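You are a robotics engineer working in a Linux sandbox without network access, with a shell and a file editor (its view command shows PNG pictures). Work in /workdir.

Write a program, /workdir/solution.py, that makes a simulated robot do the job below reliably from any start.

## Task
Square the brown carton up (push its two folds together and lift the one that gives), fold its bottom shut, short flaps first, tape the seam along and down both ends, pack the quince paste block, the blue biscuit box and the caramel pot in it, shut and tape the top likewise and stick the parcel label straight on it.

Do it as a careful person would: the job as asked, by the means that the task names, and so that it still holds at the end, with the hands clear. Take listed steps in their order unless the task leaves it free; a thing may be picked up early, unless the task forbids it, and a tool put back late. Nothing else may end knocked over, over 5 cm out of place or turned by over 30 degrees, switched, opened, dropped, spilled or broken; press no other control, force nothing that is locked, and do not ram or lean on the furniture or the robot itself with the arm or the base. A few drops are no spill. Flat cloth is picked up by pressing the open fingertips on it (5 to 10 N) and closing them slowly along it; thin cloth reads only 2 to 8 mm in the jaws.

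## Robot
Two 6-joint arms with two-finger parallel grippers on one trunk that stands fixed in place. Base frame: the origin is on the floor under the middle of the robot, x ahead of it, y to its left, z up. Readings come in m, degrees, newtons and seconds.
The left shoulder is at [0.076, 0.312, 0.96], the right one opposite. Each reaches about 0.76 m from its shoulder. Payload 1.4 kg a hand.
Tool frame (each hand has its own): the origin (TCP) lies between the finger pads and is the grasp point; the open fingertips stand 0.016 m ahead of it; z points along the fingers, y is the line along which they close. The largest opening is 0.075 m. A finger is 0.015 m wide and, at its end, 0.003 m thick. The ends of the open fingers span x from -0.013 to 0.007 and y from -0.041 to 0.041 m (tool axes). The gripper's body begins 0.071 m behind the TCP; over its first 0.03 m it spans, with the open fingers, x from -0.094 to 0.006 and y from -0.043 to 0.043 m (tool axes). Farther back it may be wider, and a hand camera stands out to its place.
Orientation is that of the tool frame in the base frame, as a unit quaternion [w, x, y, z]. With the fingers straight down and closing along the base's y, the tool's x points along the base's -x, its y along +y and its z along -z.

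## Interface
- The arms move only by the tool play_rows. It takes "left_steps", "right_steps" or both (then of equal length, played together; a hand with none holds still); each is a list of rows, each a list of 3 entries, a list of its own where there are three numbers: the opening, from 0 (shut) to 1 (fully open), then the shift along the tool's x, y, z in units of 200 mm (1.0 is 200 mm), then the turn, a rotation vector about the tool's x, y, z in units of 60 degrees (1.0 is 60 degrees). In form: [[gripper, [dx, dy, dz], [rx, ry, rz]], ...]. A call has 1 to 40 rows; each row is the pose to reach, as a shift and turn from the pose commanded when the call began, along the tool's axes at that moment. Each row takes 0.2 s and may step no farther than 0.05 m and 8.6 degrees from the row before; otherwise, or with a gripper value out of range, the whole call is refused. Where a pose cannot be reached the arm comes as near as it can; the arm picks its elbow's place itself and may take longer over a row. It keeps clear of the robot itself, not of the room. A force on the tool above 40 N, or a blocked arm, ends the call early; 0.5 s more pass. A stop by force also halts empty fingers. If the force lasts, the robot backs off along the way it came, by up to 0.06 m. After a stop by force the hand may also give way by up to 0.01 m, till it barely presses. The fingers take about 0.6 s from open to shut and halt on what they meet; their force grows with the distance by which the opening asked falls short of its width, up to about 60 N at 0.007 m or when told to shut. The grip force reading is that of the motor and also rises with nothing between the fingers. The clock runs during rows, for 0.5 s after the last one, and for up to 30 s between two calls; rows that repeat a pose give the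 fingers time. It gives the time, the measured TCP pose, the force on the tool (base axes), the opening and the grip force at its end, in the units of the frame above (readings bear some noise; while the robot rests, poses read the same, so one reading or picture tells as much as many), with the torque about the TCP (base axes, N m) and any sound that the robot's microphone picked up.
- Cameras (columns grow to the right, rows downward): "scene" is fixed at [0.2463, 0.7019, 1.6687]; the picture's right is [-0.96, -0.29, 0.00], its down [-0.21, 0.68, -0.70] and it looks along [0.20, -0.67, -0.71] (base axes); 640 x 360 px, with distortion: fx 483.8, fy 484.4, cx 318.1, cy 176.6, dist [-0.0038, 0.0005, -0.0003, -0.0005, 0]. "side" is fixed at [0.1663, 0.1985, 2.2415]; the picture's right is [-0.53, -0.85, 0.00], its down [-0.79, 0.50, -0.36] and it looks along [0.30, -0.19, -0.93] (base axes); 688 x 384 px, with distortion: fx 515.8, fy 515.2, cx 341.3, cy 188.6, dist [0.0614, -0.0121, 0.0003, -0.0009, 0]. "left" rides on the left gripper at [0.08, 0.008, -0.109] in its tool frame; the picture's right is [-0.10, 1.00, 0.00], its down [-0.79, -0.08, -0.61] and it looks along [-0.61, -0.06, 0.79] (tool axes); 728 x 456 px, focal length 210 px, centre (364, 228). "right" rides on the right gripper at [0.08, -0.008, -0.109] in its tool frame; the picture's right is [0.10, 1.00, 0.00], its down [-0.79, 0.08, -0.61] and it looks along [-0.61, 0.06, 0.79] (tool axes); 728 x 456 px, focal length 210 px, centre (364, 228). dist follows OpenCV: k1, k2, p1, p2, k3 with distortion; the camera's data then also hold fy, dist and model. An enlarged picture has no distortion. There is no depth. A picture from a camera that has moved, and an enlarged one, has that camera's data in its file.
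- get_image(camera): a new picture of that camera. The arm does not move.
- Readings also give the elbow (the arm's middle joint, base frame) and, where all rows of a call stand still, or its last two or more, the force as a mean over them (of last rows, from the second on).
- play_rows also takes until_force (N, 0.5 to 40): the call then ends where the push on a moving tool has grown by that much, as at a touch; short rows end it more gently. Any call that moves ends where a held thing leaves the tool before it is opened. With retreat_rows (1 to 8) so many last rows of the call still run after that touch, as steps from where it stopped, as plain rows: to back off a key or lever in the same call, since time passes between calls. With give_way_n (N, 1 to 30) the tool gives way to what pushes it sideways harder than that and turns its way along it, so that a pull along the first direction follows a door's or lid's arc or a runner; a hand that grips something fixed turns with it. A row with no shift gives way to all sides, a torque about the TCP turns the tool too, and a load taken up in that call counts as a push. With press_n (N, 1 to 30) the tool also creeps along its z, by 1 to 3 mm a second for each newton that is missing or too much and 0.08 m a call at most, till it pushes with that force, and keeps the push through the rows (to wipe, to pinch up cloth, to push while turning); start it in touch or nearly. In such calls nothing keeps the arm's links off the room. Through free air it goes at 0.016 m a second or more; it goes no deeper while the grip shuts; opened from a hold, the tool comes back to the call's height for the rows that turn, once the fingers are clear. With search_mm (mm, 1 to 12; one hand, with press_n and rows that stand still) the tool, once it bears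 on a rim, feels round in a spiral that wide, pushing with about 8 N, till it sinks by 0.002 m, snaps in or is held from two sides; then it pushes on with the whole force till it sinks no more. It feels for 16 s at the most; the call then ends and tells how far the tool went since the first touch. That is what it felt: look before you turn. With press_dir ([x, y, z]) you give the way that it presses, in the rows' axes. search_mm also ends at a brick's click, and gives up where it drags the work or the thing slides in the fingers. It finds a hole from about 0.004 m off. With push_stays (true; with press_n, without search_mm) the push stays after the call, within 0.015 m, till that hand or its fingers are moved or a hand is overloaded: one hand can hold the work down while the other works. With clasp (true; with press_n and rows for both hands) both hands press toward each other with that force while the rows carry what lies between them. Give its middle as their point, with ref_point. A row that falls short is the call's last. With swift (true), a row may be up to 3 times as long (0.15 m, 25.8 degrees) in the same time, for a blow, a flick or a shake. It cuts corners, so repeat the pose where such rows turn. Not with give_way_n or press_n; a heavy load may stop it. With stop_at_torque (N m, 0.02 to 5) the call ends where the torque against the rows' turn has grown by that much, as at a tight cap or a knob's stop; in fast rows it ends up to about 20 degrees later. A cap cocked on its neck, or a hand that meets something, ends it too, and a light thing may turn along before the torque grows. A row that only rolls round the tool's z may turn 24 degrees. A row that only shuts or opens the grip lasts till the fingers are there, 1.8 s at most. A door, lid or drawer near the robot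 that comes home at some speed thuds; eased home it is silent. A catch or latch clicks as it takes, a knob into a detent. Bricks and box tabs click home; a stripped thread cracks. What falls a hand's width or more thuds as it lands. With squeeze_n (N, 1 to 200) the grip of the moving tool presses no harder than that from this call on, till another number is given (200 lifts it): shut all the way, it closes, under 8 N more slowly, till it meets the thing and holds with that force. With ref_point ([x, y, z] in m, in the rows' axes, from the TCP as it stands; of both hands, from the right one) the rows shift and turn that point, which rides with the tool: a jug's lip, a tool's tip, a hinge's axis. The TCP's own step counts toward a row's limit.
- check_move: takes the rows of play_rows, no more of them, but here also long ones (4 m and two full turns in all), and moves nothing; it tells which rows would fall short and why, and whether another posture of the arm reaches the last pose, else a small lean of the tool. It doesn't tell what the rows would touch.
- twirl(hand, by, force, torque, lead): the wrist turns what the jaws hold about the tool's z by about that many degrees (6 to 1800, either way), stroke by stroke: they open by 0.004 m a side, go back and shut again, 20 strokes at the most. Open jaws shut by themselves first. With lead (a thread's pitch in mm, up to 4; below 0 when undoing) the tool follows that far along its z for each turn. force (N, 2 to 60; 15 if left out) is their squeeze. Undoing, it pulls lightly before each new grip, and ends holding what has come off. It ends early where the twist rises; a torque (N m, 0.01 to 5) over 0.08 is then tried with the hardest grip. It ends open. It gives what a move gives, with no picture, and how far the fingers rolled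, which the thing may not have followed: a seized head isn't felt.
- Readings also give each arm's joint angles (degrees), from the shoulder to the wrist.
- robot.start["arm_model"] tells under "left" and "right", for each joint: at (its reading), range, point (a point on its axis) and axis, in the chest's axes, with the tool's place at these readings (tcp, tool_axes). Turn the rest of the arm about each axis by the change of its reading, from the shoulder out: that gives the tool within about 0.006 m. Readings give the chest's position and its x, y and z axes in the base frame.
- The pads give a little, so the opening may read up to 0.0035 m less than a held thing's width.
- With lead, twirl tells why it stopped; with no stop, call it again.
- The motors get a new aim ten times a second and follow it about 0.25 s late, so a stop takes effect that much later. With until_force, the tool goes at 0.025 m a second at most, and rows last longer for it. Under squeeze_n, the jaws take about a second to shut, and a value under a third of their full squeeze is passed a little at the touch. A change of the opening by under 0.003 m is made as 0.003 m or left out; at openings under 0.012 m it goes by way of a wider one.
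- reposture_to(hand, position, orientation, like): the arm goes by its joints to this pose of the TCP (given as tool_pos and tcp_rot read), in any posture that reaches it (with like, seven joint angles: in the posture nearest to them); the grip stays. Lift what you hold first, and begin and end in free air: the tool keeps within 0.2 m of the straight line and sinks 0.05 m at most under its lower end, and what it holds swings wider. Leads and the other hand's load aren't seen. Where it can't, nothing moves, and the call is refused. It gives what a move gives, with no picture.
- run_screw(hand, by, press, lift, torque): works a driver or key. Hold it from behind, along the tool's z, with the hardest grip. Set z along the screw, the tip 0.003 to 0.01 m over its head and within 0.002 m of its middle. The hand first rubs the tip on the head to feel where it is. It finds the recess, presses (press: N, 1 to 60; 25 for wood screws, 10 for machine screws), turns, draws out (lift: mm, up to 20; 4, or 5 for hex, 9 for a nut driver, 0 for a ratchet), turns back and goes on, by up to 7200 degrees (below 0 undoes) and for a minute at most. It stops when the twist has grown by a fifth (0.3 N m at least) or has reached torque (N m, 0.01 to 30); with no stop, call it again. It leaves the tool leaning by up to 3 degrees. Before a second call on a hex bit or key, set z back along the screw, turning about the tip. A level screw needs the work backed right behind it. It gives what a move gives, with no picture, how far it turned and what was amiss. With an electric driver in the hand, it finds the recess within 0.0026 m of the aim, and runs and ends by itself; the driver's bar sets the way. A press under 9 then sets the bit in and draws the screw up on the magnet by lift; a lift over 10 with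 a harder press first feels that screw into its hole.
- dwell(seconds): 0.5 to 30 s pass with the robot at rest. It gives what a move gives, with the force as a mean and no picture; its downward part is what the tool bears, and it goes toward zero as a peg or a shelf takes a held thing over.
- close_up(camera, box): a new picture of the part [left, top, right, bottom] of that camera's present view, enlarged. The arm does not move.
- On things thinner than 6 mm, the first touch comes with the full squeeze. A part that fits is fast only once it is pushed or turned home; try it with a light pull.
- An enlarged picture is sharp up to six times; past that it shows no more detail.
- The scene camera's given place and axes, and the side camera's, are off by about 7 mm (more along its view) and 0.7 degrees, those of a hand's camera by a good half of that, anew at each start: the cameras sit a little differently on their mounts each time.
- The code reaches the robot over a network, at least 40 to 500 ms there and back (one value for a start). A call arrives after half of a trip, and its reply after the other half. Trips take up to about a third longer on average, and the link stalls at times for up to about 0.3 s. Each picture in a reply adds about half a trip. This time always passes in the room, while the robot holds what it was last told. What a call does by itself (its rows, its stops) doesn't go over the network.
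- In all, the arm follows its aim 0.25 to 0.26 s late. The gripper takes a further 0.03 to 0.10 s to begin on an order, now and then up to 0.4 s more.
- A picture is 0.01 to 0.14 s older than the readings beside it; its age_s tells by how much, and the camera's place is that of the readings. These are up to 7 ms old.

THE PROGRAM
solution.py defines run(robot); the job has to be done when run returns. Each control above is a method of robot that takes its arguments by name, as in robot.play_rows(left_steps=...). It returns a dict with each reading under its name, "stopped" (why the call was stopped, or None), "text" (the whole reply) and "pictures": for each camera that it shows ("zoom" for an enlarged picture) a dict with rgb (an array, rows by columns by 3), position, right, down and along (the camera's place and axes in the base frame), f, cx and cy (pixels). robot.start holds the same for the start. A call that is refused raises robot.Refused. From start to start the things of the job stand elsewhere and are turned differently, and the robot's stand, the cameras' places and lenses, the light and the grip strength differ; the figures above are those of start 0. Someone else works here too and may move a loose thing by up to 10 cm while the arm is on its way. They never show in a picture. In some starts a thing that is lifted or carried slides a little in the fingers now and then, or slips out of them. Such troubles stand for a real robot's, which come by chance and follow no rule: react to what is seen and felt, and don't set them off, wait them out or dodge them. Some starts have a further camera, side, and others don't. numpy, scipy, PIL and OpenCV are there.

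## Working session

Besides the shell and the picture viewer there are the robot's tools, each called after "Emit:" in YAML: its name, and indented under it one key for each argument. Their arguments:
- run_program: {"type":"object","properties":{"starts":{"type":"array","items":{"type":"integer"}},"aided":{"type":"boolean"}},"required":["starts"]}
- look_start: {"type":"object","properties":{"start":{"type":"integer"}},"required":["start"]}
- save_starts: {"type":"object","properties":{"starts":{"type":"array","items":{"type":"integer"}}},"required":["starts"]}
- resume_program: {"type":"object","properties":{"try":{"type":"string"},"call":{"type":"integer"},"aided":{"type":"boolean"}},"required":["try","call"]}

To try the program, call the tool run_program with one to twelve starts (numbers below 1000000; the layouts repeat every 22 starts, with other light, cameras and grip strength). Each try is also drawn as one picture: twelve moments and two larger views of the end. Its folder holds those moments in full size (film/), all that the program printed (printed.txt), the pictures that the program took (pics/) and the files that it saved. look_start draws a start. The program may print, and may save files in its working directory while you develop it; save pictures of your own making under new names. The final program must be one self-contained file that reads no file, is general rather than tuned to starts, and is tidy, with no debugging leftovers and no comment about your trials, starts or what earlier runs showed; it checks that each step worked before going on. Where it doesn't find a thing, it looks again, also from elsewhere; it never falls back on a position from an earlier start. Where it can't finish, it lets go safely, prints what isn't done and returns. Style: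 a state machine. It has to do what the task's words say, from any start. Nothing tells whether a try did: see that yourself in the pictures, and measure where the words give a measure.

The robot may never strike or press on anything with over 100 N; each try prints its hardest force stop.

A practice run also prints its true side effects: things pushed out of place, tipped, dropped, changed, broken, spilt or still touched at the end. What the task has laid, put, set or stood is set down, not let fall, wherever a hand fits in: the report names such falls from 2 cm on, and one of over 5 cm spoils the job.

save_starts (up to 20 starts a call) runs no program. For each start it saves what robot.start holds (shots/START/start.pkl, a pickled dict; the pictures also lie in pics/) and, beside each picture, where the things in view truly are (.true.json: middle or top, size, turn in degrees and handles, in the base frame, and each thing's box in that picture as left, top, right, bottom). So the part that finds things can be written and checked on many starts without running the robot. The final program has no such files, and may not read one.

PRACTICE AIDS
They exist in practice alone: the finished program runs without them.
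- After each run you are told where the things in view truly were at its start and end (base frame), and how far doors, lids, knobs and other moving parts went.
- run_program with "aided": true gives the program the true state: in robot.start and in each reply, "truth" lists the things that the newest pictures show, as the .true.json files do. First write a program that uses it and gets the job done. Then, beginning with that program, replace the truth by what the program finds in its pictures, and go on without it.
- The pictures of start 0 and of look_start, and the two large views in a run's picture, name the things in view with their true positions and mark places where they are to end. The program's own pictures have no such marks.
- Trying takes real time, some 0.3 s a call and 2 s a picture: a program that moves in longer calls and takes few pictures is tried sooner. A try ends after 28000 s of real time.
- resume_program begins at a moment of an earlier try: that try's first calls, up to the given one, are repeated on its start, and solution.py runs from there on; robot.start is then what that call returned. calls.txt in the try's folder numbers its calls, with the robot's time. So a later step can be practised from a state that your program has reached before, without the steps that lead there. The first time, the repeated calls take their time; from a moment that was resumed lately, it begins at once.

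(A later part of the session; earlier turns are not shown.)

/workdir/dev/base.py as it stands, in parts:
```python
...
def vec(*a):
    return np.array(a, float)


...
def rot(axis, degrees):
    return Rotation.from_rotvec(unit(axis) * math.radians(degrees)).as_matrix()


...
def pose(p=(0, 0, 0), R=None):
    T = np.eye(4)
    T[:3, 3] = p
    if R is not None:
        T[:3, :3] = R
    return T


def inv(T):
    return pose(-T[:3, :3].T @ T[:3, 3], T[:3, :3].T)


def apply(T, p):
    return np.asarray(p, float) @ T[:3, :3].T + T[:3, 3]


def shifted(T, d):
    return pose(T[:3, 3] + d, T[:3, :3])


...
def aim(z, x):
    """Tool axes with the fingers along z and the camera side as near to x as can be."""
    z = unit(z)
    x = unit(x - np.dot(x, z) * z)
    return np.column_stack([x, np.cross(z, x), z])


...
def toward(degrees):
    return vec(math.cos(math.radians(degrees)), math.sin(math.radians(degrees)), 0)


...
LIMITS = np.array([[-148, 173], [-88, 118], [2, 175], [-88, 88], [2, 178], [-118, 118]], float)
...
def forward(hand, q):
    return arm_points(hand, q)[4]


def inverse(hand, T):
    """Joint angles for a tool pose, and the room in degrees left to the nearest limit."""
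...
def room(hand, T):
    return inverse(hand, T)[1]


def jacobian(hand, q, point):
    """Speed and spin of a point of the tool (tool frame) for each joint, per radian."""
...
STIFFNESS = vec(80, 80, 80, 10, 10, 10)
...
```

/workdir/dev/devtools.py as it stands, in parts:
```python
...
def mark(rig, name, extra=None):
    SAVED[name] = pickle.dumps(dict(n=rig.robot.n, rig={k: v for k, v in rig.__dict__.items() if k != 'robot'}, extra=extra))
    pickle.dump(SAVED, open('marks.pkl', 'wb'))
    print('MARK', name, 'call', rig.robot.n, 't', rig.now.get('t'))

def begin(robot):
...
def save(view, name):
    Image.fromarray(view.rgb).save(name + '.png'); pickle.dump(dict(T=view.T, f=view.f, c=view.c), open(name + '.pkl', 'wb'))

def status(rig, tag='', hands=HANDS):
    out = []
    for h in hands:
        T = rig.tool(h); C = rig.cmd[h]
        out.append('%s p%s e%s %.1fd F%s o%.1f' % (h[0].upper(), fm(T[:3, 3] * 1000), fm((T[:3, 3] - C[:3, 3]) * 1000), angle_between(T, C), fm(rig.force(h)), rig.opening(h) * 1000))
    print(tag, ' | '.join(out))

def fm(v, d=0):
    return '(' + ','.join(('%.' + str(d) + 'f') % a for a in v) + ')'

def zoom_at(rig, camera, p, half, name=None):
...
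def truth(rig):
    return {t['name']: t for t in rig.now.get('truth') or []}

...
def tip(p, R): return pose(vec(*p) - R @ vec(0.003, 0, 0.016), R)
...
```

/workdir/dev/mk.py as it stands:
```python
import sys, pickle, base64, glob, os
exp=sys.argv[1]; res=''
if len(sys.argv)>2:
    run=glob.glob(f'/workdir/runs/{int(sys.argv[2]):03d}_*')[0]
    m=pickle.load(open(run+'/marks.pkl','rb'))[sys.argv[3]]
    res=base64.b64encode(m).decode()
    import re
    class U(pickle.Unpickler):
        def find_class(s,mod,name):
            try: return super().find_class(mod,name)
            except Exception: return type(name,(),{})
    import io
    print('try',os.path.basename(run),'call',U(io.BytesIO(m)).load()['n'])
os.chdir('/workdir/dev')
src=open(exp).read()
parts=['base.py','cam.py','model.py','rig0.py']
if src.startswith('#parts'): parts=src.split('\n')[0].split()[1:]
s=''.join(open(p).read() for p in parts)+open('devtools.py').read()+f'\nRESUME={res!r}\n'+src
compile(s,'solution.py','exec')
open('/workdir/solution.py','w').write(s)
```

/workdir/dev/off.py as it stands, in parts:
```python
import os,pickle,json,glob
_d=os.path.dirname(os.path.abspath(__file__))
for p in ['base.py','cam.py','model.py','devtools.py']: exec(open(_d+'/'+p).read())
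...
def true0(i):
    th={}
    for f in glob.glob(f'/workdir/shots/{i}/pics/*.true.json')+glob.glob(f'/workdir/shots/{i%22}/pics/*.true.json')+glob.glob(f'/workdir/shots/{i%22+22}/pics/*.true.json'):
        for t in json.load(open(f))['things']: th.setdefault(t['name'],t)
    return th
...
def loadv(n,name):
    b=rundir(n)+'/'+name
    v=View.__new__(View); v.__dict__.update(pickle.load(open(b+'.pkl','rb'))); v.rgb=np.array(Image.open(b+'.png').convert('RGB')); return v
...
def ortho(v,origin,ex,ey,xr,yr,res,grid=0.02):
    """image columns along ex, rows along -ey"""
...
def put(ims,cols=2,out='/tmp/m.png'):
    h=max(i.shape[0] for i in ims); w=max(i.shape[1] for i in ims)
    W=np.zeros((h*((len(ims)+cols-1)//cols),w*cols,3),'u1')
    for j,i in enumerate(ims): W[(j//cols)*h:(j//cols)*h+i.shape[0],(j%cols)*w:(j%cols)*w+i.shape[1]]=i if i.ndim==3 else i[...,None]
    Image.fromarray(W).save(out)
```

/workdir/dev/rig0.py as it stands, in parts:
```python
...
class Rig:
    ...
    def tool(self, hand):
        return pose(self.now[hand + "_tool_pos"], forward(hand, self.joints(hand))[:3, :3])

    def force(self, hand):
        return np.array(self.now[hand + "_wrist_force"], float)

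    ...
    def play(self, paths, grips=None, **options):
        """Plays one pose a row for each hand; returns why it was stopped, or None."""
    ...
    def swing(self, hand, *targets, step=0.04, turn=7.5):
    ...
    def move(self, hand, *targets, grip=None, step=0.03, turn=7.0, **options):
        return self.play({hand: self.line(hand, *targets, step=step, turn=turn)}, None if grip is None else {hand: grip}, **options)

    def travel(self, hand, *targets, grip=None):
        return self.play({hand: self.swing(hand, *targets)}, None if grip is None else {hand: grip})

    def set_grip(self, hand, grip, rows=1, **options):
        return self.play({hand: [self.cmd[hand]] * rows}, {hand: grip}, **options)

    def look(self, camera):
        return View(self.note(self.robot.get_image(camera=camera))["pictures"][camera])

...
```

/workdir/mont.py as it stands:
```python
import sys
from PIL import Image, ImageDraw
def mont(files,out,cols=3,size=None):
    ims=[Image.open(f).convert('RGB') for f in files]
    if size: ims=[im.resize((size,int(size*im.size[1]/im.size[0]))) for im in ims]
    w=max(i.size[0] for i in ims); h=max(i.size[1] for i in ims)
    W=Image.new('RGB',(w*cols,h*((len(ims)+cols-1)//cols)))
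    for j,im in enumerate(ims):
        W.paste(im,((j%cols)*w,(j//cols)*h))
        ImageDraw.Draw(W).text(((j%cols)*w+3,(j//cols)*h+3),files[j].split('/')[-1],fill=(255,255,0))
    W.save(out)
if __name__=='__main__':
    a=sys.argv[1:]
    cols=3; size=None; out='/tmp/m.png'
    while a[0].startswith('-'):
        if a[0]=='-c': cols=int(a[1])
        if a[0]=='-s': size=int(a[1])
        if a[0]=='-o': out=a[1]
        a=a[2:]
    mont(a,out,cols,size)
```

View /tmp/m.png

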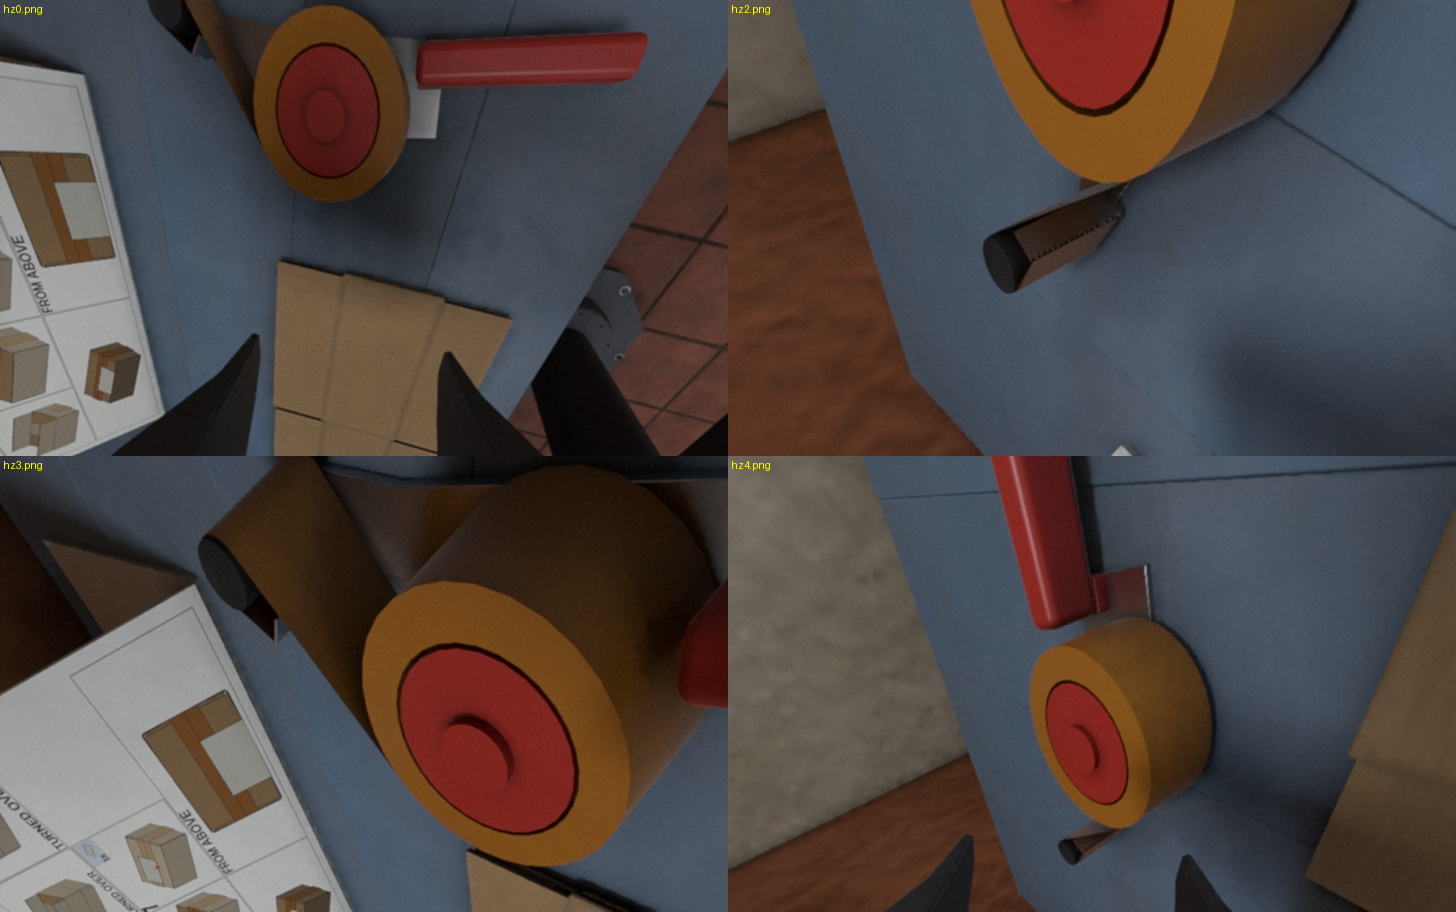

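```bash
cd /workdir
cat > dev/gunm.py <<'E'

# ---------------------------------------------------------------- the tape gun
# Gun frame: origin in the middle of the roller, x from the handle to the roller, y toward the blade.

ROLLER = 0.012
GUN_MIDDLE = vec(-0.1415, 0.0505, 0)


def gun_grip(tilt, back=0.205):
    """The tool's pose in the gun frame."""
    return pose((-back, 0.0335, 0.0), aim(rot(Y, -tilt) @ -Z, -X))


def gun_at(roller, travel, rise):
    """The gun upright over its way, the handle raised from the direction of travel."""
    handle = math.cos(math.radians(rise)) * travel + math.sin(math.radians(rise)) * Z
    across = np.cross(Z, travel)
    return pose(roller, np.column_stack([-handle, np.cross(across, -handle), across]))
E
cat > /tmp/a.py <<'E'
exec(open('/workdir/dev/off.py').read().replace("os.path.dirname(os.path.abspath(__file__))","'/workdir/dev'"))
exec(open('/workdir/dev/gunm.py').read())
print(gun_at((0,0,0),-X,0))
for t in (10,20,30,40):
    G=gun_grip(t)
    print(t,'pick',inverse('right',pose((0.66,-0.49,0.769),rot(Z,10))@G))
    for x,e in ((0.57,60),(0.42,60),(0.42,100),(0.42,130),(0.42,150)):
        q,r=inverse('right',gun_at((x,-0.17,0.76),-X,e)@G); print('  ',x,e,fm(q),round(r))
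E
python3 /tmp/a.py
```

```text
[[ 1.  0.  0.  0.]
 [-0.  0. -1.  0.]
 [-0.  1.  0.  0.]
 [ 0.  0.  0.  1.]]
10 pick (array([-25.0611,  48.3615,  84.2606,  39.1651,  84.2751, -34.6498]), 48.83490234904056)
   0.57 60 (-5,50,80,51,9,58) 7
   0.42 60 (-8,28,121,49,9,40) 7
   0.42 100 (-6,57,71,89,12,63) -1
   0.42 130 (-5,93,14,128,13,75) -105
   0.42 150 (-4,100,14,135,14,81) -236
20 pick (array([-27.3862,  42.1485,  96.5142,  25.2076,  78.0142, -35.6818]), 62.79239356350021)
   0.57 60 (-6,40,92,32,18,74) 16
   0.42 60 (-8,15,132,27,17,65) 15
   0.42 100 (-5,51,72,80,22,75) 8
   0.42 130 (-4,90,14,124,23,81) -137
   0.42 150 (-4,98,14,133,24,85) -292
30 pick (array([-29.9441,  37.7645, 107.1559,  11.2036,  71.2754, -35.9512]), 67.84412735683013)
   0.57 60 (-5,33,98,26,28,81) 26
   0.42 60 (-8,6,136,21,27,75) 25
   0.42 100 (-5,48,71,79,31,81) 9
   0.42 130 (-4,88,14,123,33,85) -178
   0.42 150 (-3,96,14,133,33,87) -354
40 pick (array([-32.6669,  35.388 , 116.4141,  -3.4765,  64.174 , -35.2246]), 58.585912605089575)
   0.57 60 (-4,27,102,24,38,85) 33
   0.42 60 (-6,-2,139,20,37,82) 35
   0.42 100 (-3,46,67,80,41,85) 8
   0.42 130 (-3,86,14,123,42,87) -222
   0.42 150 (-2,95,14,133,42,88) -417
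```

```bash
cd /workdir; cat >> dev/devtools.py <<'E'
def true_gun(rig):
    t=truth(rig).get('red tape gun')
    if not t: return None
    return t
def show_gun(rig,G,tag=''):
    t=true_gun(rig)
    if not t: print(tag,'gun ?'); return
    S=inv(rig.tool('right')@inv(G))
    print(tag,'gun c',fm(1000*(apply(S,t['centre'])-GUN_MIDDLE)),'h',fm(1000*(apply(S,t['handles'][0])-GUN_MIDDLE-vec(-0.0934,-0.017,0))),'tilt',t['tilt'])
E
cat > dev/e7.py <<'E'
#parts base.py cam.py model.py gunm.py rig0.py
def run(robot):
    rig,_=begin(robot)
    S=pose((0.514,-0.466,0.769),rot(Z,10))@pose(-GUN_MIDDLE); G=gun_grip(28); P=S@G
    D=aim((0,-0.3,-1),-X); L=tip((0.475,0.0,0.735),D)
    rig.play({'right':rig.swing('right',P@pose(-0.08*Z)),'left':rig.swing('left',shifted(L,0.06*Z))},{'right':0.7,'left':0.6})
    rig.move('left',shifted(L,-0.012*Z),step=0.01)
    rig.move('right',P,step=0.015); status(rig,'at')
    rig.move('right',shifted(P,P[:3,3]-rig.tool('right')[:3,3])); status(rig,'at',['right'])
    rig.set_grip('right',0,3); status(rig,'grip',['right'])
    zoom_at(rig,'scene',vec(0.514,-0.466,0.769),0.15,'a'); show_gun(rig,G)
    f0=rig.force('right')
    rig.move('right',shifted(P,0.05*Z),shifted(P,0.2*Z),step=0.02); status(rig,'lift',['right']); zoom_at(rig,'scene',vec(0.514,-0.466,0.95),0.15,'b'); show_gun(rig,G)
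    mark(rig,'lift')
    rig.travel('right',gun_at((0.57,-0.17,0.86),-X,60)@G); status(rig,'up',['right']); save(rig.look('scene'),'c'); show_gun(rig,G); save(rig.look('right'),'d')
    mark(rig,'up')
    names=set(truth(rig))
    for i,(x,z) in enumerate([(0.57,0.77),(0.57,0.755),(0.57,0.74),(0.55,0.74),(0.52,0.74),(0.48,0.74),(0.44,0.74)]):
        rig.move('right',gun_at((x,-0.17,z),-X,60)@G,step=0.01); status(rig,str((x,z)),['right']); print('  roller',fm(1000*(rig.tool('right')@inv(G))[:3,3]))
        if i in (2,4,6): zoom_at(rig,'scene',vec(0.5,-0.17,0.78),0.09,'e%d'%i); show_gun(rig,G); print([t for n,t in truth(rig).items() if 'tape' in n and 'gun' not in n])
    mark(rig,'drawn')
    for e in (80,100,110):
        rig.move('right',gun_at((0.44,-0.17,0.745),-X,e)@G,step=0.02); status(rig,str(e),['right'])
    zoom_at(rig,'scene',vec(0.5,-0.17,0.78),0.09,'f')
    rig.move('right',gun_at((0.42,-0.17,0.80),-X,100)@G,step=0.02); status(rig,'lifted',['right'])
    zoom_at(rig,'scene',vec(0.5,-0.17,0.78),0.09,'g')
E
python3 dev/mk.py e7.py
```

```text
(no output)
```

Emit:
run_program:
  starts: [13]
  aided: true

```text
start 13: the program ran to its end; ended at 36 s after 28 calls; force stops 0; side effects: gal carton left is still touched; gal gun is still touched; picture: runs/015_start13/film.png
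truly, at the start (base frame, m): brown carton middle [0.475, -0.08, 0.742], turned -90.0 degrees; quince paste block middle [0.361, 0.182, 0.758], turned -178.0 degrees; brown carton inside top [0.43, -0.08, 0.813], turned -90.0 degrees; blue biscuit box middle [0.61, 0.275, 0.761], turned -114.0 degrees; caramel pot middle [0.45, 0.358, 0.764], turned 125.0 degrees; parcel label middle [0.665, 0.11, 0.815], turned -90.0 degrees; brown carton front bottom flap middle [0.389, -0.08, 0.742], turned to 0.0 degrees (shut 90.0, open 0.0); brown carton left bottom flap middle [0.393, -0.045, 0.748], turned to 0.0 degrees (shut 90.0, open 0.0); brown carton back bottom flap middle [0.389, -0.22, 0.751], turned to 0.0 degrees (shut 90.0, open 0.0); brown carton right bottom flap middle [0.393, -0.255, 0.744], turned to -0.0 degrees (shut 90.0, open 0.0); brown carton left wall middle [0.475, -0.045, 0.748], turned to 2.0 degrees (shut 90.0, open 0.0); brown carton back wall middle [0.475, -0.22, 0.751], turned to 178.0 degrees (shut 90.0, open 0.0); brown carton right wall middle [0.475, -0.255, 0.744], turned to 2.0 degrees (shut 90.0, open 0.0); brown carton left top flap middle [0.557, -0.045, 0.748], turned to 0.0 degrees (shut 90.0, open 0.0); brown carton front top flap middle [0.561, -0.08, 0.742], turned to 0.0 degrees (shut 90.0, open 0.0); brown carton back top flap middle [0.561, -0.22, 0.751], turned to 0.0 degrees (shut 90.0, open 0.0)
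truly, at the end (base frame, m): brown carton middle [0.475, -0.081, 0.742], turned -90.0 degrees; quince paste block middle [0.361, 0.182, 0.758], turned -178.0 degrees; brown carton inside top [0.431, -0.081, 0.813], turned -90.0 degrees; blue biscuit box middle [0.61, 0.275, 0.761], turned -114.0 degrees; caramel pot middle [0.45, 0.358, 0.764], turned 125.0 degrees; parcel label middle [0.665, 0.11, 0.815], turned -90.0 degrees; brown carton left wall middle [0.475, -0.046, 0.748], turned to 2.0 degrees (shut 90.0, open 0.0); brown carton left top flap middle [0.558, -0.046, 0.748], turned to 0.0 degrees (shut 90.0, open 0.0); red tape gun middle [0.493, -0.178, 0.896], turned -161.0 degrees; brown carton left bottom flap middle [0.393, -0.046, 0.748], turned to 0.0 degrees (shut 90.0, open 0.0); brown carton front top flap middle [0.562, -0.081, 0.742], turned to 0.0 degrees (shut 90.0, open 0.0); brown carton front bottom flap middle [0.389, -0.081, 0.742], turned to 0.0 degrees (shut 90.0, open 0.0); brown carton back wall middle [0.475, -0.221, 0.751], turned to 178.0 degrees (shut 90.0, open 0.0); brown carton back top flap middle [0.561, -0.221, 0.75], turned to 0.5 degrees (shut 90.0, open 0.0); brown carton right wall middle [0.475, -0.256, 0.744], turned to 2.0 degrees (shut 90.0, open 0.0); label feeder middle [0.691, 0.11, 0.777], turned -90.0 degrees
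truly, parts that move: brown carton front bottom flap turns from 90 (shut) to 0 (open) degrees: 0 at the start, 0 to 0 on the way, 0 at the end; brown carton left bottom flap turns from 90 (shut) to 0 (open) degrees: 0 at the start, 0 to 0 on the way, 0 at the end; brown carton back bottom flap turns from 90 (shut) to 0 (open) degrees: 0 at the start, 0 to 0 on the way, 0 at the end; brown carton right bottom flap turns from 90 (shut) to 0 (open) degrees: -0 at the start, -0 to -0 on the way, -0 at the end; brown carton left wall turns from 90 (shut) to 0 (open) degrees: 2 at the start, 2 to 2 on the way, 2 at the end; brown carton back wall turns from 90 (shut) to 0 (open) degrees: 178 at the start, 178 to 178 on the way, 178 at the end; brown carton right wall turns from 90 (shut) to 0 (open) degrees: 2 at the start, 2 to 2 on the way, 2 at the end; brown carton left top flap turns from 90 (shut) to 0 (open) degrees: 0 at the start, 0 to 0 on the way, 0 at the end
at L p(480,6,771) e(2,2,33) 0.4d F(-2,3,8) o45.0 | R p(452,-493,770) e(-2,1,1) 0.3d F(-2,1,1) o53.0
at R p(454,-494,770) e(-2,1,2) 0.3d F(-3,2,1) o53.0
grip R p(456,-497,770) e(-1,-2,2) 0.5d F(-1,1,0) o21.8
 gun c (-1,-1,-0) h (-1,1,-0) tilt 2
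lift R p(440,-492,948) e(-14,2,-21) 5.3d F(-4,3,-7) o21.8
 gun c (-0,-2,-1) h (-1,1,-2) tilt 6
MARK lift call 9 t 12.9
up R p(495,-172,1028) e(-1,-2,-26) 6.3d F(-3,2,-5) o21.8
 gun c (-1,-0,4) h (-1,2,5) tilt 88
MARK up call 12 t 17.1
(0.57, 0.77) R p(498,-172,959) e(2,-2,-6) 2.6d F(0,-1,0) o21.8
  roller (567,-180,763)
(0.57, 0.755) R p(499,-171,955) e(3,-1,6) 1.3d F(0,0,2) o21.8
  roller (576,-174,762)
(0.57, 0.74) R p(501,-170,951) e(4,-1,17) 3.8d F(-1,-1,2) o21.8
  roller (587,-168,762)
 gun c (-3,0,1) h (-3,2,3) tilt 92
[]
(0.55, 0.74) R p(483,-170,947) e(6,-0,13) 6.3d F(2,-1,2) o21.8
  roller (577,-167,762)
(0.52, 0.74) R p(453,-170,947) e(7,0,13) 6.3d F(2,-0,2) o21.8
  roller (547,-166,762)
 gun c (-3,1,1) h (-3,3,3) tilt 92
[]
(0.48, 0.74) R p(414,-168,947) e(8,2,13) 6.8d F(3,-2,2) o21.8
  roller (510,-164,762)
(0.44, 0.74) R p(374,-170,946) e(8,0,11) 7.0d F(3,0,2) o21.8
  roller (470,-165,762)
 gun c (-3,2,-0) h (-3,3,2) tilt 93
[]
MARK drawn call 22 t 29.1
80 R p(440,-170,968) e(3,-1,15) 4.5d F(-3,1,3) o21.8
100 R p(507,-169,952) e(-2,1,11) 4.4d F(-5,1,2) o21.8
   [call 25 play_rows] right hand out of reach, approached as far as the arm can: row 2 (row 2: joint 4 at its end (1 is at the shoulder); short by 0.019 m and 5.0 degrees)
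110 R p(525,-170,944) e(0,0,0) 0.0d F(1,1,2) o21.8
lifted R p(483,-171,961) e(-6,-1,-35) 5.1d F(7,-1,-4) o21.8
```

```bash
cd /workdir/runs/015_start13; python3 ../../mont.py -c 3 -s 600 c.png d.png e2.png e6.png f.png g.png
```

```text
(no output)
```

View /tmp/m.png

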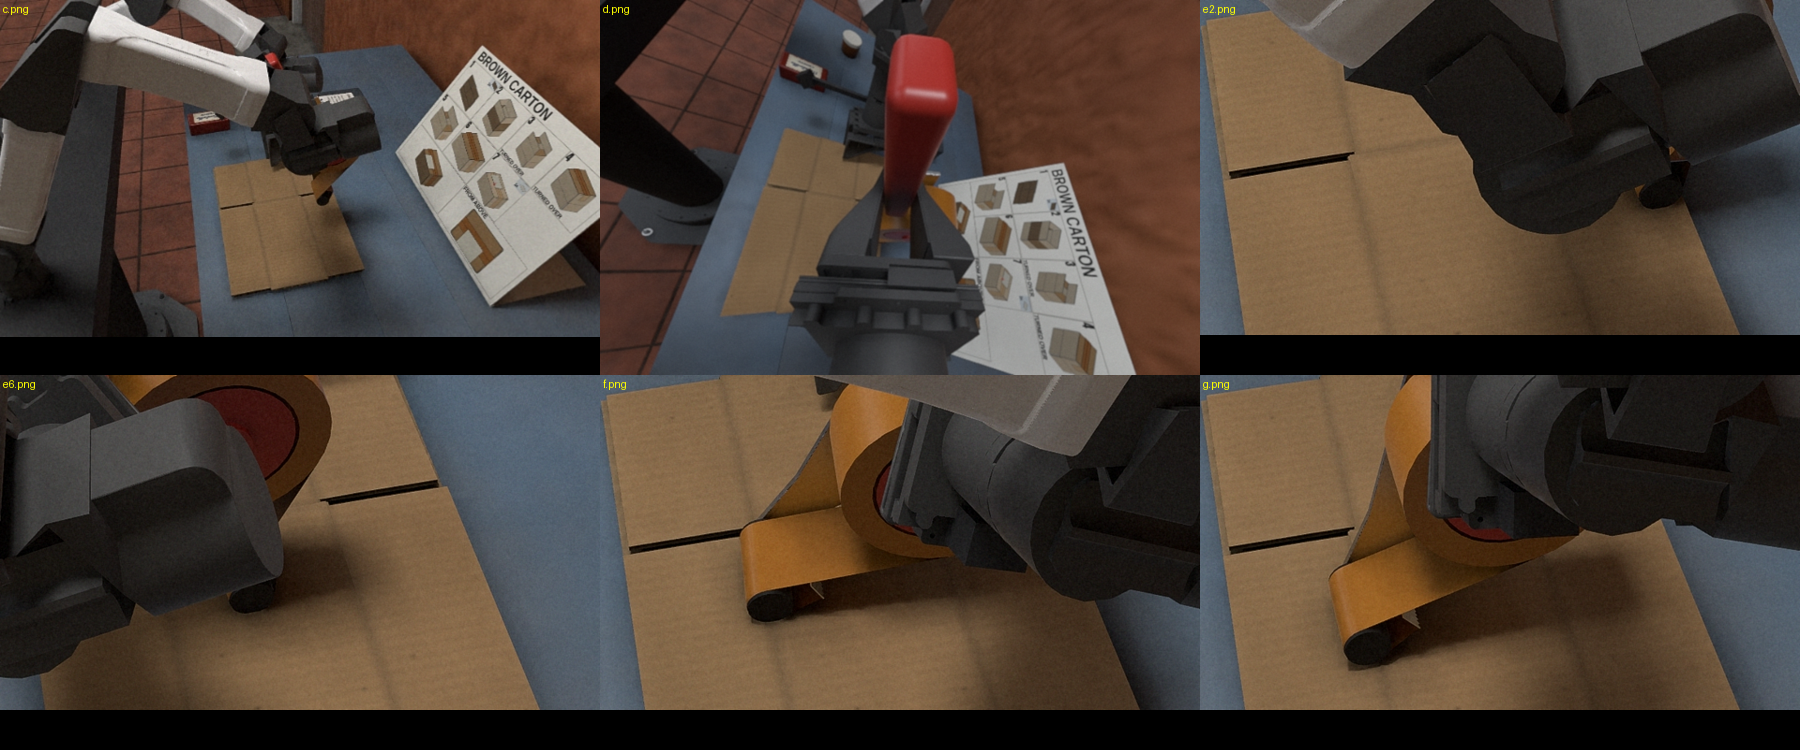

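```bash
cd /workdir; cat > dev/e8.py <<'E'
#parts base.py cam.py model.py gunm.py rig0.py
def run(robot):
    rig,_=begin(robot); G=gun_grip(28); pt=inv(G)[:3,3]; com=apply(inv(G),(-0.115,0.05,0))
    def cmd(x,y,z,e,F):
        T=gun_at((x,y,z),-X,e)@G; q=inverse('right',T)[0]
        tau=jacobian('right',q,pt)[:3].T@vec(*F)+jacobian('right',q,com)[:3].T@(4.5*Z)
        return forward('right',q+np.degrees(tau/STIFFNESS))
    def rep(tag):
        S=rig.tool('right')@inv(G); print(tag,'roller',fm(1000*S[:3,3]),'axis',fm(S[:3,2],2),'rise %.0f'%math.degrees(math.asin(-S[2,0])),'F',fm(rig.force('right')))
    for k,(y,e,F) in enumerate(((-0.15,35,12),(-0.22,60,20))):
        rig.move('right',cmd(0.56,y,0.80,e,(0,0,0))); rep('free')
        rig.move('right',cmd(0.56,y,0.76,e,(0,0,0)),step=0.01); rep('touch')
        rig.move('right',cmd(0.56,y,0.762,e,(0,0,-F)),step=0.01,turn=3); rep('press')
        for x in (0.53,0.47,0.42):
            rig.move('right',cmd(x,y,0.762,e,(-2,0,-F)),step=0.008); rep('x%.2f'%x)
        rig.move('right',cmd(0.42,y,0.762,e,(0,0,0)),cmd(0.42,y,0.80,e,(0,0,0)),step=0.01); rep('lift')
        zoom_at(rig,'scene',vec(0.5,-0.17,0.76),0.1,'a%d'%k); zoom_at(rig,'left',vec(0.5,-0.17,0.76),0.1,'b%d'%k)
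E
python3 dev/mk.py e8.py 15 up
```

```text
try 015_start13 call 12
```

Emit:
resume_program:
  try: "015_start13"
  call: 12
  aided: true

```text
start 13: the program ran to its end; ended at 51 s after 19 calls; force stops 0; side effects: gal carton left is still touched; gal gun is still touched; picture: runs/016_start13/film.png
truly, at the start (base frame, m): brown carton middle [0.475, -0.08, 0.742], turned -90.0 degrees; quince paste block middle [0.361, 0.182, 0.758], turned -178.0 degrees; brown carton inside top [0.43, -0.08, 0.813], turned -90.0 degrees; blue biscuit box middle [0.61, 0.275, 0.761], turned -114.0 degrees; caramel pot middle [0.45, 0.358, 0.764], turned 125.0 degrees; parcel label middle [0.665, 0.11, 0.815], turned -90.0 degrees; brown carton front bottom flap middle [0.389, -0.08, 0.742], turned to 0.0 degrees (shut 90.0, open 0.0); brown carton left bottom flap middle [0.393, -0.045, 0.748], turned to 0.0 degrees (shut 90.0, open 0.0); brown carton back bottom flap middle [0.389, -0.22, 0.751], turned to 0.0 degrees (shut 90.0, open 0.0); brown carton right bottom flap middle [0.393, -0.255, 0.744], turned to -0.0 degrees (shut 90.0, open 0.0); brown carton left wall middle [0.475, -0.045, 0.748], turned to 2.0 degrees (shut 90.0, open 0.0); brown carton back wall middle [0.475, -0.22, 0.751], turned to 178.0 degrees (shut 90.0, open 0.0); brown carton right wall middle [0.475, -0.255, 0.744], turned to 2.0 degrees (shut 90.0, open 0.0); brown carton left top flap middle [0.557, -0.045, 0.748], turned to 0.0 degrees (shut 90.0, open 0.0); brown carton front top flap middle [0.561, -0.08, 0.742], turned to 0.0 degrees (shut 90.0, open 0.0); brown carton back top flap middle [0.561, -0.22, 0.751], turned to 0.0 degrees (shut 90.0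, open 0.0)
truly, at the end (base frame, m): brown carton middle [0.476, -0.082, 0.742], turned -90.0 degrees; quince paste block middle [0.361, 0.182, 0.758], turned -178.0 degrees; brown carton inside top [0.431, -0.082, 0.813], turned -90.0 degrees; blue biscuit box middle [0.61, 0.275, 0.761], turned -114.0 degrees; caramel pot middle [0.45, 0.358, 0.764], turned 125.0 degrees; parcel label middle [0.665, 0.11, 0.815], turned -90.0 degrees; brown carton left wall middle [0.476, -0.047, 0.748], turned to 2.0 degrees (shut 90.0, open 0.0); brown carton left top flap middle [0.558, -0.047, 0.748], turned to 0.0 degrees (shut 90.0, open 0.0); red tape gun middle [0.394, -0.222, 0.946], turned 2.0 degrees; brown carton left bottom flap middle [0.393, -0.046, 0.748], turned to 0.0 degrees (shut 90.0, open 0.0); brown carton front top flap middle [0.562, -0.082, 0.742], turned to 0.1 degrees (shut 90.0, open 0.0); brown carton front bottom flap middle [0.389, -0.081, 0.742], turned to 0.0 degrees (shut 90.0, open 0.0); brown carton back wall middle [0.475, -0.222, 0.751], turned to 178.0 degrees (shut 90.0, open 0.0); label feeder middle [0.691, 0.11, 0.777], turned -90.0 degrees; brown carton back top flap middle [0.561, -0.222, 0.75], turned to 0.5 degrees (shut 90.0, open 0.0); brown carton back bottom flap middle [0.389, -0.221, 0.75], turned to 0.5 degrees (shut 90.0, open 0.0)
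truly, parts that move: brown carton front bottom flap turns from 90 (shut) to 0 (open) degrees: 0 at the start, 0 to 0 on the way, 0 at the end; brown carton left bottom flap turns from 90 (shut) to 0 (open) degrees: 0 at the start, 0 to 0 on the way, 0 at the end; brown carton back bottom flap turns from 90 (shut) to 0 (open) degrees: 0 at the start, 0 to 0.5 on the way, 0.5 at the end; brown carton right bottom flap turns from 90 (shut) to 0 (open) degrees: -0 at the start, -0.1 to -0 on the way, -0 at the end; brown carton left wall turns from 90 (shut) to 0 (open) degrees: 2 at the start, 2 to 2 on the way, 2 at the end; brown carton back wall turns from 90 (shut) to 0 (open) degrees: 178 at the start, 178 to 178 on the way, 178 at the end; brown carton right wall turns from 90 (shut) to 0 (open) degrees: 2 at the start, 2 to 2 on the way, 2 at the end; brown carton left top flap turns from 90 (shut) to 0 (open) degrees: 0 at the start, 0 to 0 on the way, 0 at the end
free roller (568,-153,804) axis (-0.01,-1.00,0.01) rise 34 F (-1,-0,-1)
touch roller (565,-152,766) axis (-0.01,-1.00,0.00) rise 34 F (0,-1,-3)
press roller (558,-154,756) axis (-0.01,-1.00,0.01) rise 36 F (-1,-1,7)
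x0.53 roller (525,-147,756) axis (0.00,-1.00,-0.00) rise 36 F (1,1,6)
x0.47 roller (462,-145,755) axis (0.01,-1.00,-0.01) rise 37 F (2,0,6)
x0.42 roller (409,-144,754) axis (0.01,-1.00,-0.02) rise 37 F (2,0,7)
lift roller (420,-148,802) axis (0.01,-1.00,-0.00) rise 34 F (-0,0,-5)
free roller (561,-214,803) axis (0.01,-1.00,-0.01) rise 59 F (-4,2,-4)
touch roller (562,-215,766) axis (0.00,-1.00,-0.01) rise 59 F (-1,0,-3)
press roller (553,-220,758) axis (0.01,-1.00,0.01) rise 61 F (0,-0,16)
x0.53 roller (529,-221,755) axis (0.01,-1.00,0.02) rise 60 F (4,-0,14)
x0.47 roller (473,-224,756) axis (0.01,-1.00,0.03) rise 60 F (4,-1,13)
x0.42 roller (425,-226,757) axis (0.01,-1.00,0.03) rise 59 F (2,0,15)
lift roller (418,-218,798) axis (-0.00,-1.00,-0.01) rise 60 F (-1,1,-5)
```

```bash
cd /workdir/runs/016_start13; python3 ../../mont.py -c 2 -s 600 a0.png b0.png a1.png b1.png
```

```text
(no output)
```

View /tmp/m.png

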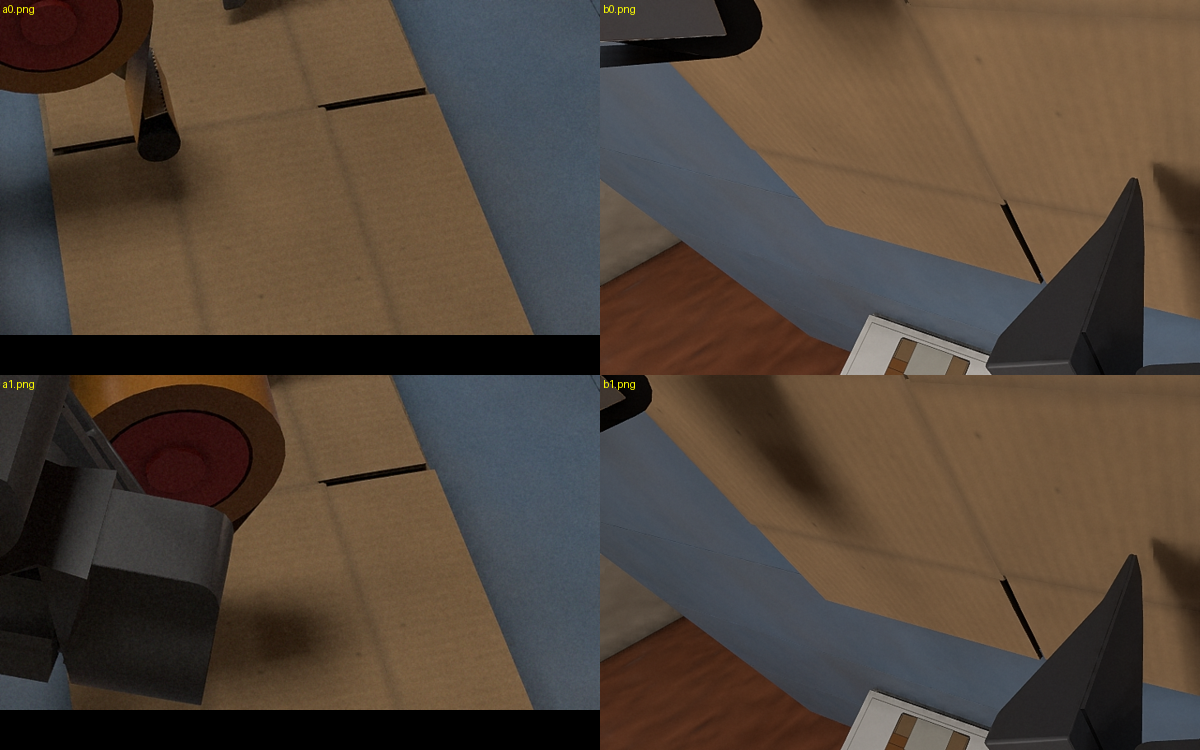

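```bash
cd /workdir
cat > /tmp/a.py <<'E'
exec(open('/workdir/dev/off.py').read().replace("os.path.dirname(os.path.abspath(__file__))","'/workdir/dev'"))
exec(open('/workdir/dev/gunm.py').read())
for i in range(22):
    th=true0(i); c=th['brown carton']
    print(i,fm(np.array(c['centre'][:2])*1000),c['yaw'],*[n[0]+fm(np.array(th[n]['centre'][:2])*1000) for n in ('quince paste block','blue biscuit box','caramel pot','parcel label') if n in th])
def path(W,h,top):
    u=-toward(h); c=vec(W[0],W[1],top)
    return [gun_at(c+a*u+b*Z,u,e) for a,b,e in ((-.125,-.045,85),(-.12,0.005,75),(-.09,.012,60),(0,.012,50),(.11,.012,45),(.121,-.05,45),(.121,-.05,75))]
res=[]
for t in (15,25,35,45):
  G=gun_grip(t,0.195)
  for wx in (0.44,0.47,0.50):
    for wy in (-0.25,-0.2,-0.15,-0.1,-0.05,0):
      best=max((min(room('right',S@G) for top in (0.916,0.845) for S in path((wx,wy),h,top)),h) for h in range(-40,60,10))
      print('%3d(%3d)'%best,end=' ')
    print(t,wx)
E
python3 /tmp/a.py
```

```text
0 (511,-118) -80.0 q(629,250) b(497,120) c(458,241) p(722,29)
1 (447,-64) -113.0 q(468,321) b(396,164) c(505,212) p(624,188)
2 (492,-266) -84.0 q(400,-70) b(526,34) c(390,123) p(659,-113)
3 (483,-252) -97.0 q(457,197) b(495,-10) c(577,130) p(755,8)
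4 (501,-182) -92.0 q(415,153) b(528,59) c(717,164) p(702,-113)
5 (452,-273) -72.0 q(382,-14) b(452,155) c(536,48) p(684,-47)
6 (489,-178) -119.0 q(386,178) b(517,248) c(550,28) p(678,137)
7 (415,-142) -82.0 q(509,36) b(568,183) c(398,159) p(699,110)
8 (541,-153) -90.0 q(768,151) b(496,56) c(485,167) p(756,-34)
9 (526,-291) -65.0 q(567,-72) b(532,201) c(506,53) p(722,13)
10 (455,-154) -81.0 q(459,45) b(495,232) c(326,126) p(642,44)
11 (486,-162) -90.0 q(439,41) b(517,211) c(538,83) p(696,39)
12 (411,-280) -92.0 q(375,-99) b(512,-82) c(483,109) p(651,-144)
13 (475,-80) -90.0 q(361,182) b(610,275) c(450,358) p(665,110)
14 (475,-180) -90.0 q(586,156) b(396,177) c(630,-91) p(665,10)
15 (504,-199) -91.0 q(656,97) b(498,11) c(545,233) p(708,-81)Traceback (most recent call last):
  File "/tmp/a.py", line 4, in <module>
    th=true0(i); c=th['brown carton']
                   ~~^^^^^^^^^^^^^^^^
KeyError: 'brown carton'
```

```bash
cd /workdir; sed -i "s/th=true0(i); c=th\['brown carton'\]/th=true0(i); c=th.get('brown carton') or th['brown carton left wall']/; s/for i in range(22):/for i in range(16,22):/; s/c\['yaw'\]/c.get('yaw')/" /tmp/a.py; python3 /tmp/a.py
```

```text
16 (553,-158) None q(430,5) b(610,52) c(384,144) p(715,10)
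17 (452,-148) -76.0 q(464,109) b(675,213) c(479,220) p(670,68)
18 (500,-276) -76.0 q(380,-30) b(501,-59) c(558,65) p(665,-85)
19 (425,-80) -90.0 q(511,296) b(320,164) c(375,326) p(615,110)
20 (489,-100) None q(351,84) b(494,97) c(385,242) p(630,49)
21 (455,-134) -63.0 q(389,71) b(535,156) c(389,191) p(668,186)
 -7(-20)   0(-10) -10(-10)  -4(  0) -14(  0) -24(  0) 15 0.44
 -5(-20) -12(-20)  -4(-10) -20(-10) -28(-10) -32(  0) 15 0.47
-20(-30) -13(-20) -24(-20) -18(-10) -26(-10) -31(-10) 15 0.5
 -4(-20)  -9(-20)  -7(-10) -13(-10) -23(-10) -22(  0) 25 0.44
-10(-30)  -7(-20) -17(-20) -11(-10) -20(-10) -27(-10) 25 0.47
-11(-30) -22(-30) -16(-20) -24(-20) -30(-20) -34(-20) 25 0.5
  0(-20)  -7(-20)  -3(-10)  -9(-10) -19(-10) -26(-10) 35 0.44
 -9(-30)  -3(-20) -14(-20) -23(-20) -30(-20) -34(-20) 35 0.47
 -7(-30) -18(-30) -27(-30) -21(-20) -27(-20) -32(-20) 35 0.5
-23(-30) -15(-20) -23(-20) -22(-10) -19(-10) -28(-10) 45 0.44
-15(-30) -24(-30) -17(-20) -22(-20) -29(-20) -34(-20) 45 0.47
-24(-40) -19(-30) -26(-30) -33(-30) -38(-30) -43(-30) 45 0.5
```

```bash
cd /workdir; cat > /tmp/a.py <<'E'
exec(open('/workdir/dev/off.py').read().replace("os.path.dirname(os.path.abspath(__file__))","'/workdir/dev'"))
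exec(open('/workdir/dev/gunm.py').read())
for t,W,h in ((25,(0.47,-0.2),-10),(25,(0.47,-0.1),0),(10,(0.47,-0.15),0),(40,(0.47,-0.2),-10)):
  G=gun_grip(t,0.195); print(t,W,h)
  for top in (0.916,0.845):
    u=-toward(h); c=vec(W[0],W[1],top)
    for a,b in ((-.125,-.045),(-.09,.012),(0,.012),(.11,.012),(.121,-.05)):
        row=[]
        for e in (20,30,40,50,60,70,80,90):
            q,r=inverse('right',gun_at(c+a*u+b*Z,u,e)@G); j=np.argmin(np.minimum(q-LIMITS[:,0],LIMITS[:,1]-q)-np.array([0,0,23 if q[2]<90 else 0,0,0,0]))
            row.append('%4d/%d'%(r,j+1))
        print('  ',top,a,*row)
E
python3 /tmp/a.py
```

```text
25 (0.47, -0.2) -10
   0.916 -0.125   23/5   23/5   23/5   23/5   23/5   23/5  -23/3 -140/3
   0.916 -0.09   23/5   23/5   23/5   23/5   23/5   23/5   -3/4 -121/4
   0.916 0   12/3   23/5   23/5   23/5   23/5   23/5   16/4    0/4
   0.916 0.11    4/3   14/3   23/5   23/5   23/5   23/5   20/4   10/4
   0.916 0.121  -14/2    0/3   10/3   20/3   23/5   23/5   23/5   23/5
   0.845 -0.125   20/4   23/5   23/5   23/5   23/5   23/5   23/5  -84/3
   0.845 -0.09   23/5   23/5   23/5   23/5   23/5   23/5   19/4  -47/3
   0.845 0    3/3   13/3   23/5   23/5   23/5   23/5   23/5   16/4
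   0.845 0.11  -11/3   -1/3    9/3   20/3   23/5   23/5   23/5   23/5
   0.845 0.121 -122/2  -17/3   -4/3    7/3   18/3   23/5   23/5   23/5
25 (0.47, -0.1) 0
   0.916 -0.125   24/6   22/6   21/6   21/6   20/6   20/6  -56/3 -178/3
   0.916 -0.09   24/6   22/6   21/6   20/6   20/6   19/6  -41/3 -155/3
   0.916 0   15/3   20/6   19/6   18/6   18/6   17/6   18/6    5/4
   0.916 0.11    1/3   12/3   14/6   13/6   13/6   14/6   14/6   15/6
   0.916 0.121  -12/3   -1/3    9/3   13/6   13/6   13/6   14/6   15/6
   0.845 -0.125   20/4   22/6   21/6   21/6   20/6   20/6    9/3 -122/3
   0.845 -0.09   24/6   22/6   21/6   20/6   20/6   19/6   19/6  -81/3
   0.845 0    8/3   17/3   19/6   18/6   18/6   17/6   18/6   18/6
   0.845 0.11  -13/3   -2/3    8/3   13/6   13/6   14/6   14/6   15/6
   0.845 0.121  -80/4  -18/4   -3/3    7/3   13/6   13/6   14/6   15/6
10 (0.47, -0.15) 0
   0.916 -0.125    5/5    5/5    5/5    6/5    6/5    7/5  -95/3 -197/4
   0.916 -0.09    4/5    5/5    5/5    6/5    6/5    6/4  -69/4 -163/4
   0.916 0    3/5    4/5    5/5    6/5    6/5    7/5    3/4  -13/4
   0.916 0.11    1/5    3/5    4/5    5/5    6/5    7/5    6/4   -1/4
   0.916 0.121    1/5    3/5    4/5    5/5    6/5    7/5    8/5    8/5
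   0.845 -0.125    5/5    5/5    5/5    6/5    6/5    7/5  -52/3 -156/3
   0.845 -0.09    4/5    5/5    5/5    6/5    6/5    7/5   -1/4 -103/4
   0.845 0    3/5    4/5    5/5    6/5    6/5    7/5    7/5    3/4
   0.845 0.11    1/5    3/5    4/5    5/5    6/5    7/5    8/5    8/5
   0.845 0.121    1/5    3/5    4/5    5/5    6/5    7/5    8/5    8/5
40 (0.47, -0.2) -10
   0.916 -0.125   24/3   25/6   25/6   25/6   25/6   25/6  -46/3 -180/4
   0.916 -0.09   23/3   25/6   25/6   25/6   25/6   18/4  -48/4 -172/4
   0.916 0    9/3   23/3   24/6   24/6   24/6   24/6    9/4  -11/4
   0.916 0.11   -8/2   11/2   20/6   21/6   22/6   22/6   14/4    3/4
   0.916 0.121  -38/2   -4/2   13/3   20/6   21/6   22/6   23/6   18/4
   0.845 -0.125   16/4   25/6   25/6   25/6   25/6   25/6   18/4 -110/3
   0.845 -0.09   15/3   25/6   25/6   25/6   25/6   25/6   13/4  -84/4
   0.845 0   -3/3    9/3   23/3   24/6   24/6   24/6   24/6    9/4
   0.845 0.11  -38/2    0/2   12/3   21/6   22/6   22/6   23/6   19/4
   0.845 0.121  -95/2  -34/2   -2/3    8/3   20/3   22/6   23/6   23/6
```

```bash
cd /workdir; cat > /tmp/a.py <<'E'
exec(open('/workdir/dev/off.py').read().replace("os.path.dirname(os.path.abspath(__file__))","'/workdir/dev'"))
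exec(open('/workdir/dev/gunm.py').read())
S=pose((0.514,-0.466,0.769),rot(Z,10))@pose(-GUN_MIDDLE)
ims=[]
for n in ('hz0','hz1','hz3','hz5'):
    v=loadv(5,n); ims.append(ortho(v,vec(S[0,3],S[1,3],0.743),S[:3,0],S[:3,1],(-0.25,0.04),(-0.04,0.12),0.0004))
put(ims)
E
python3 /tmp/a.py
```

```text
(no output)
```

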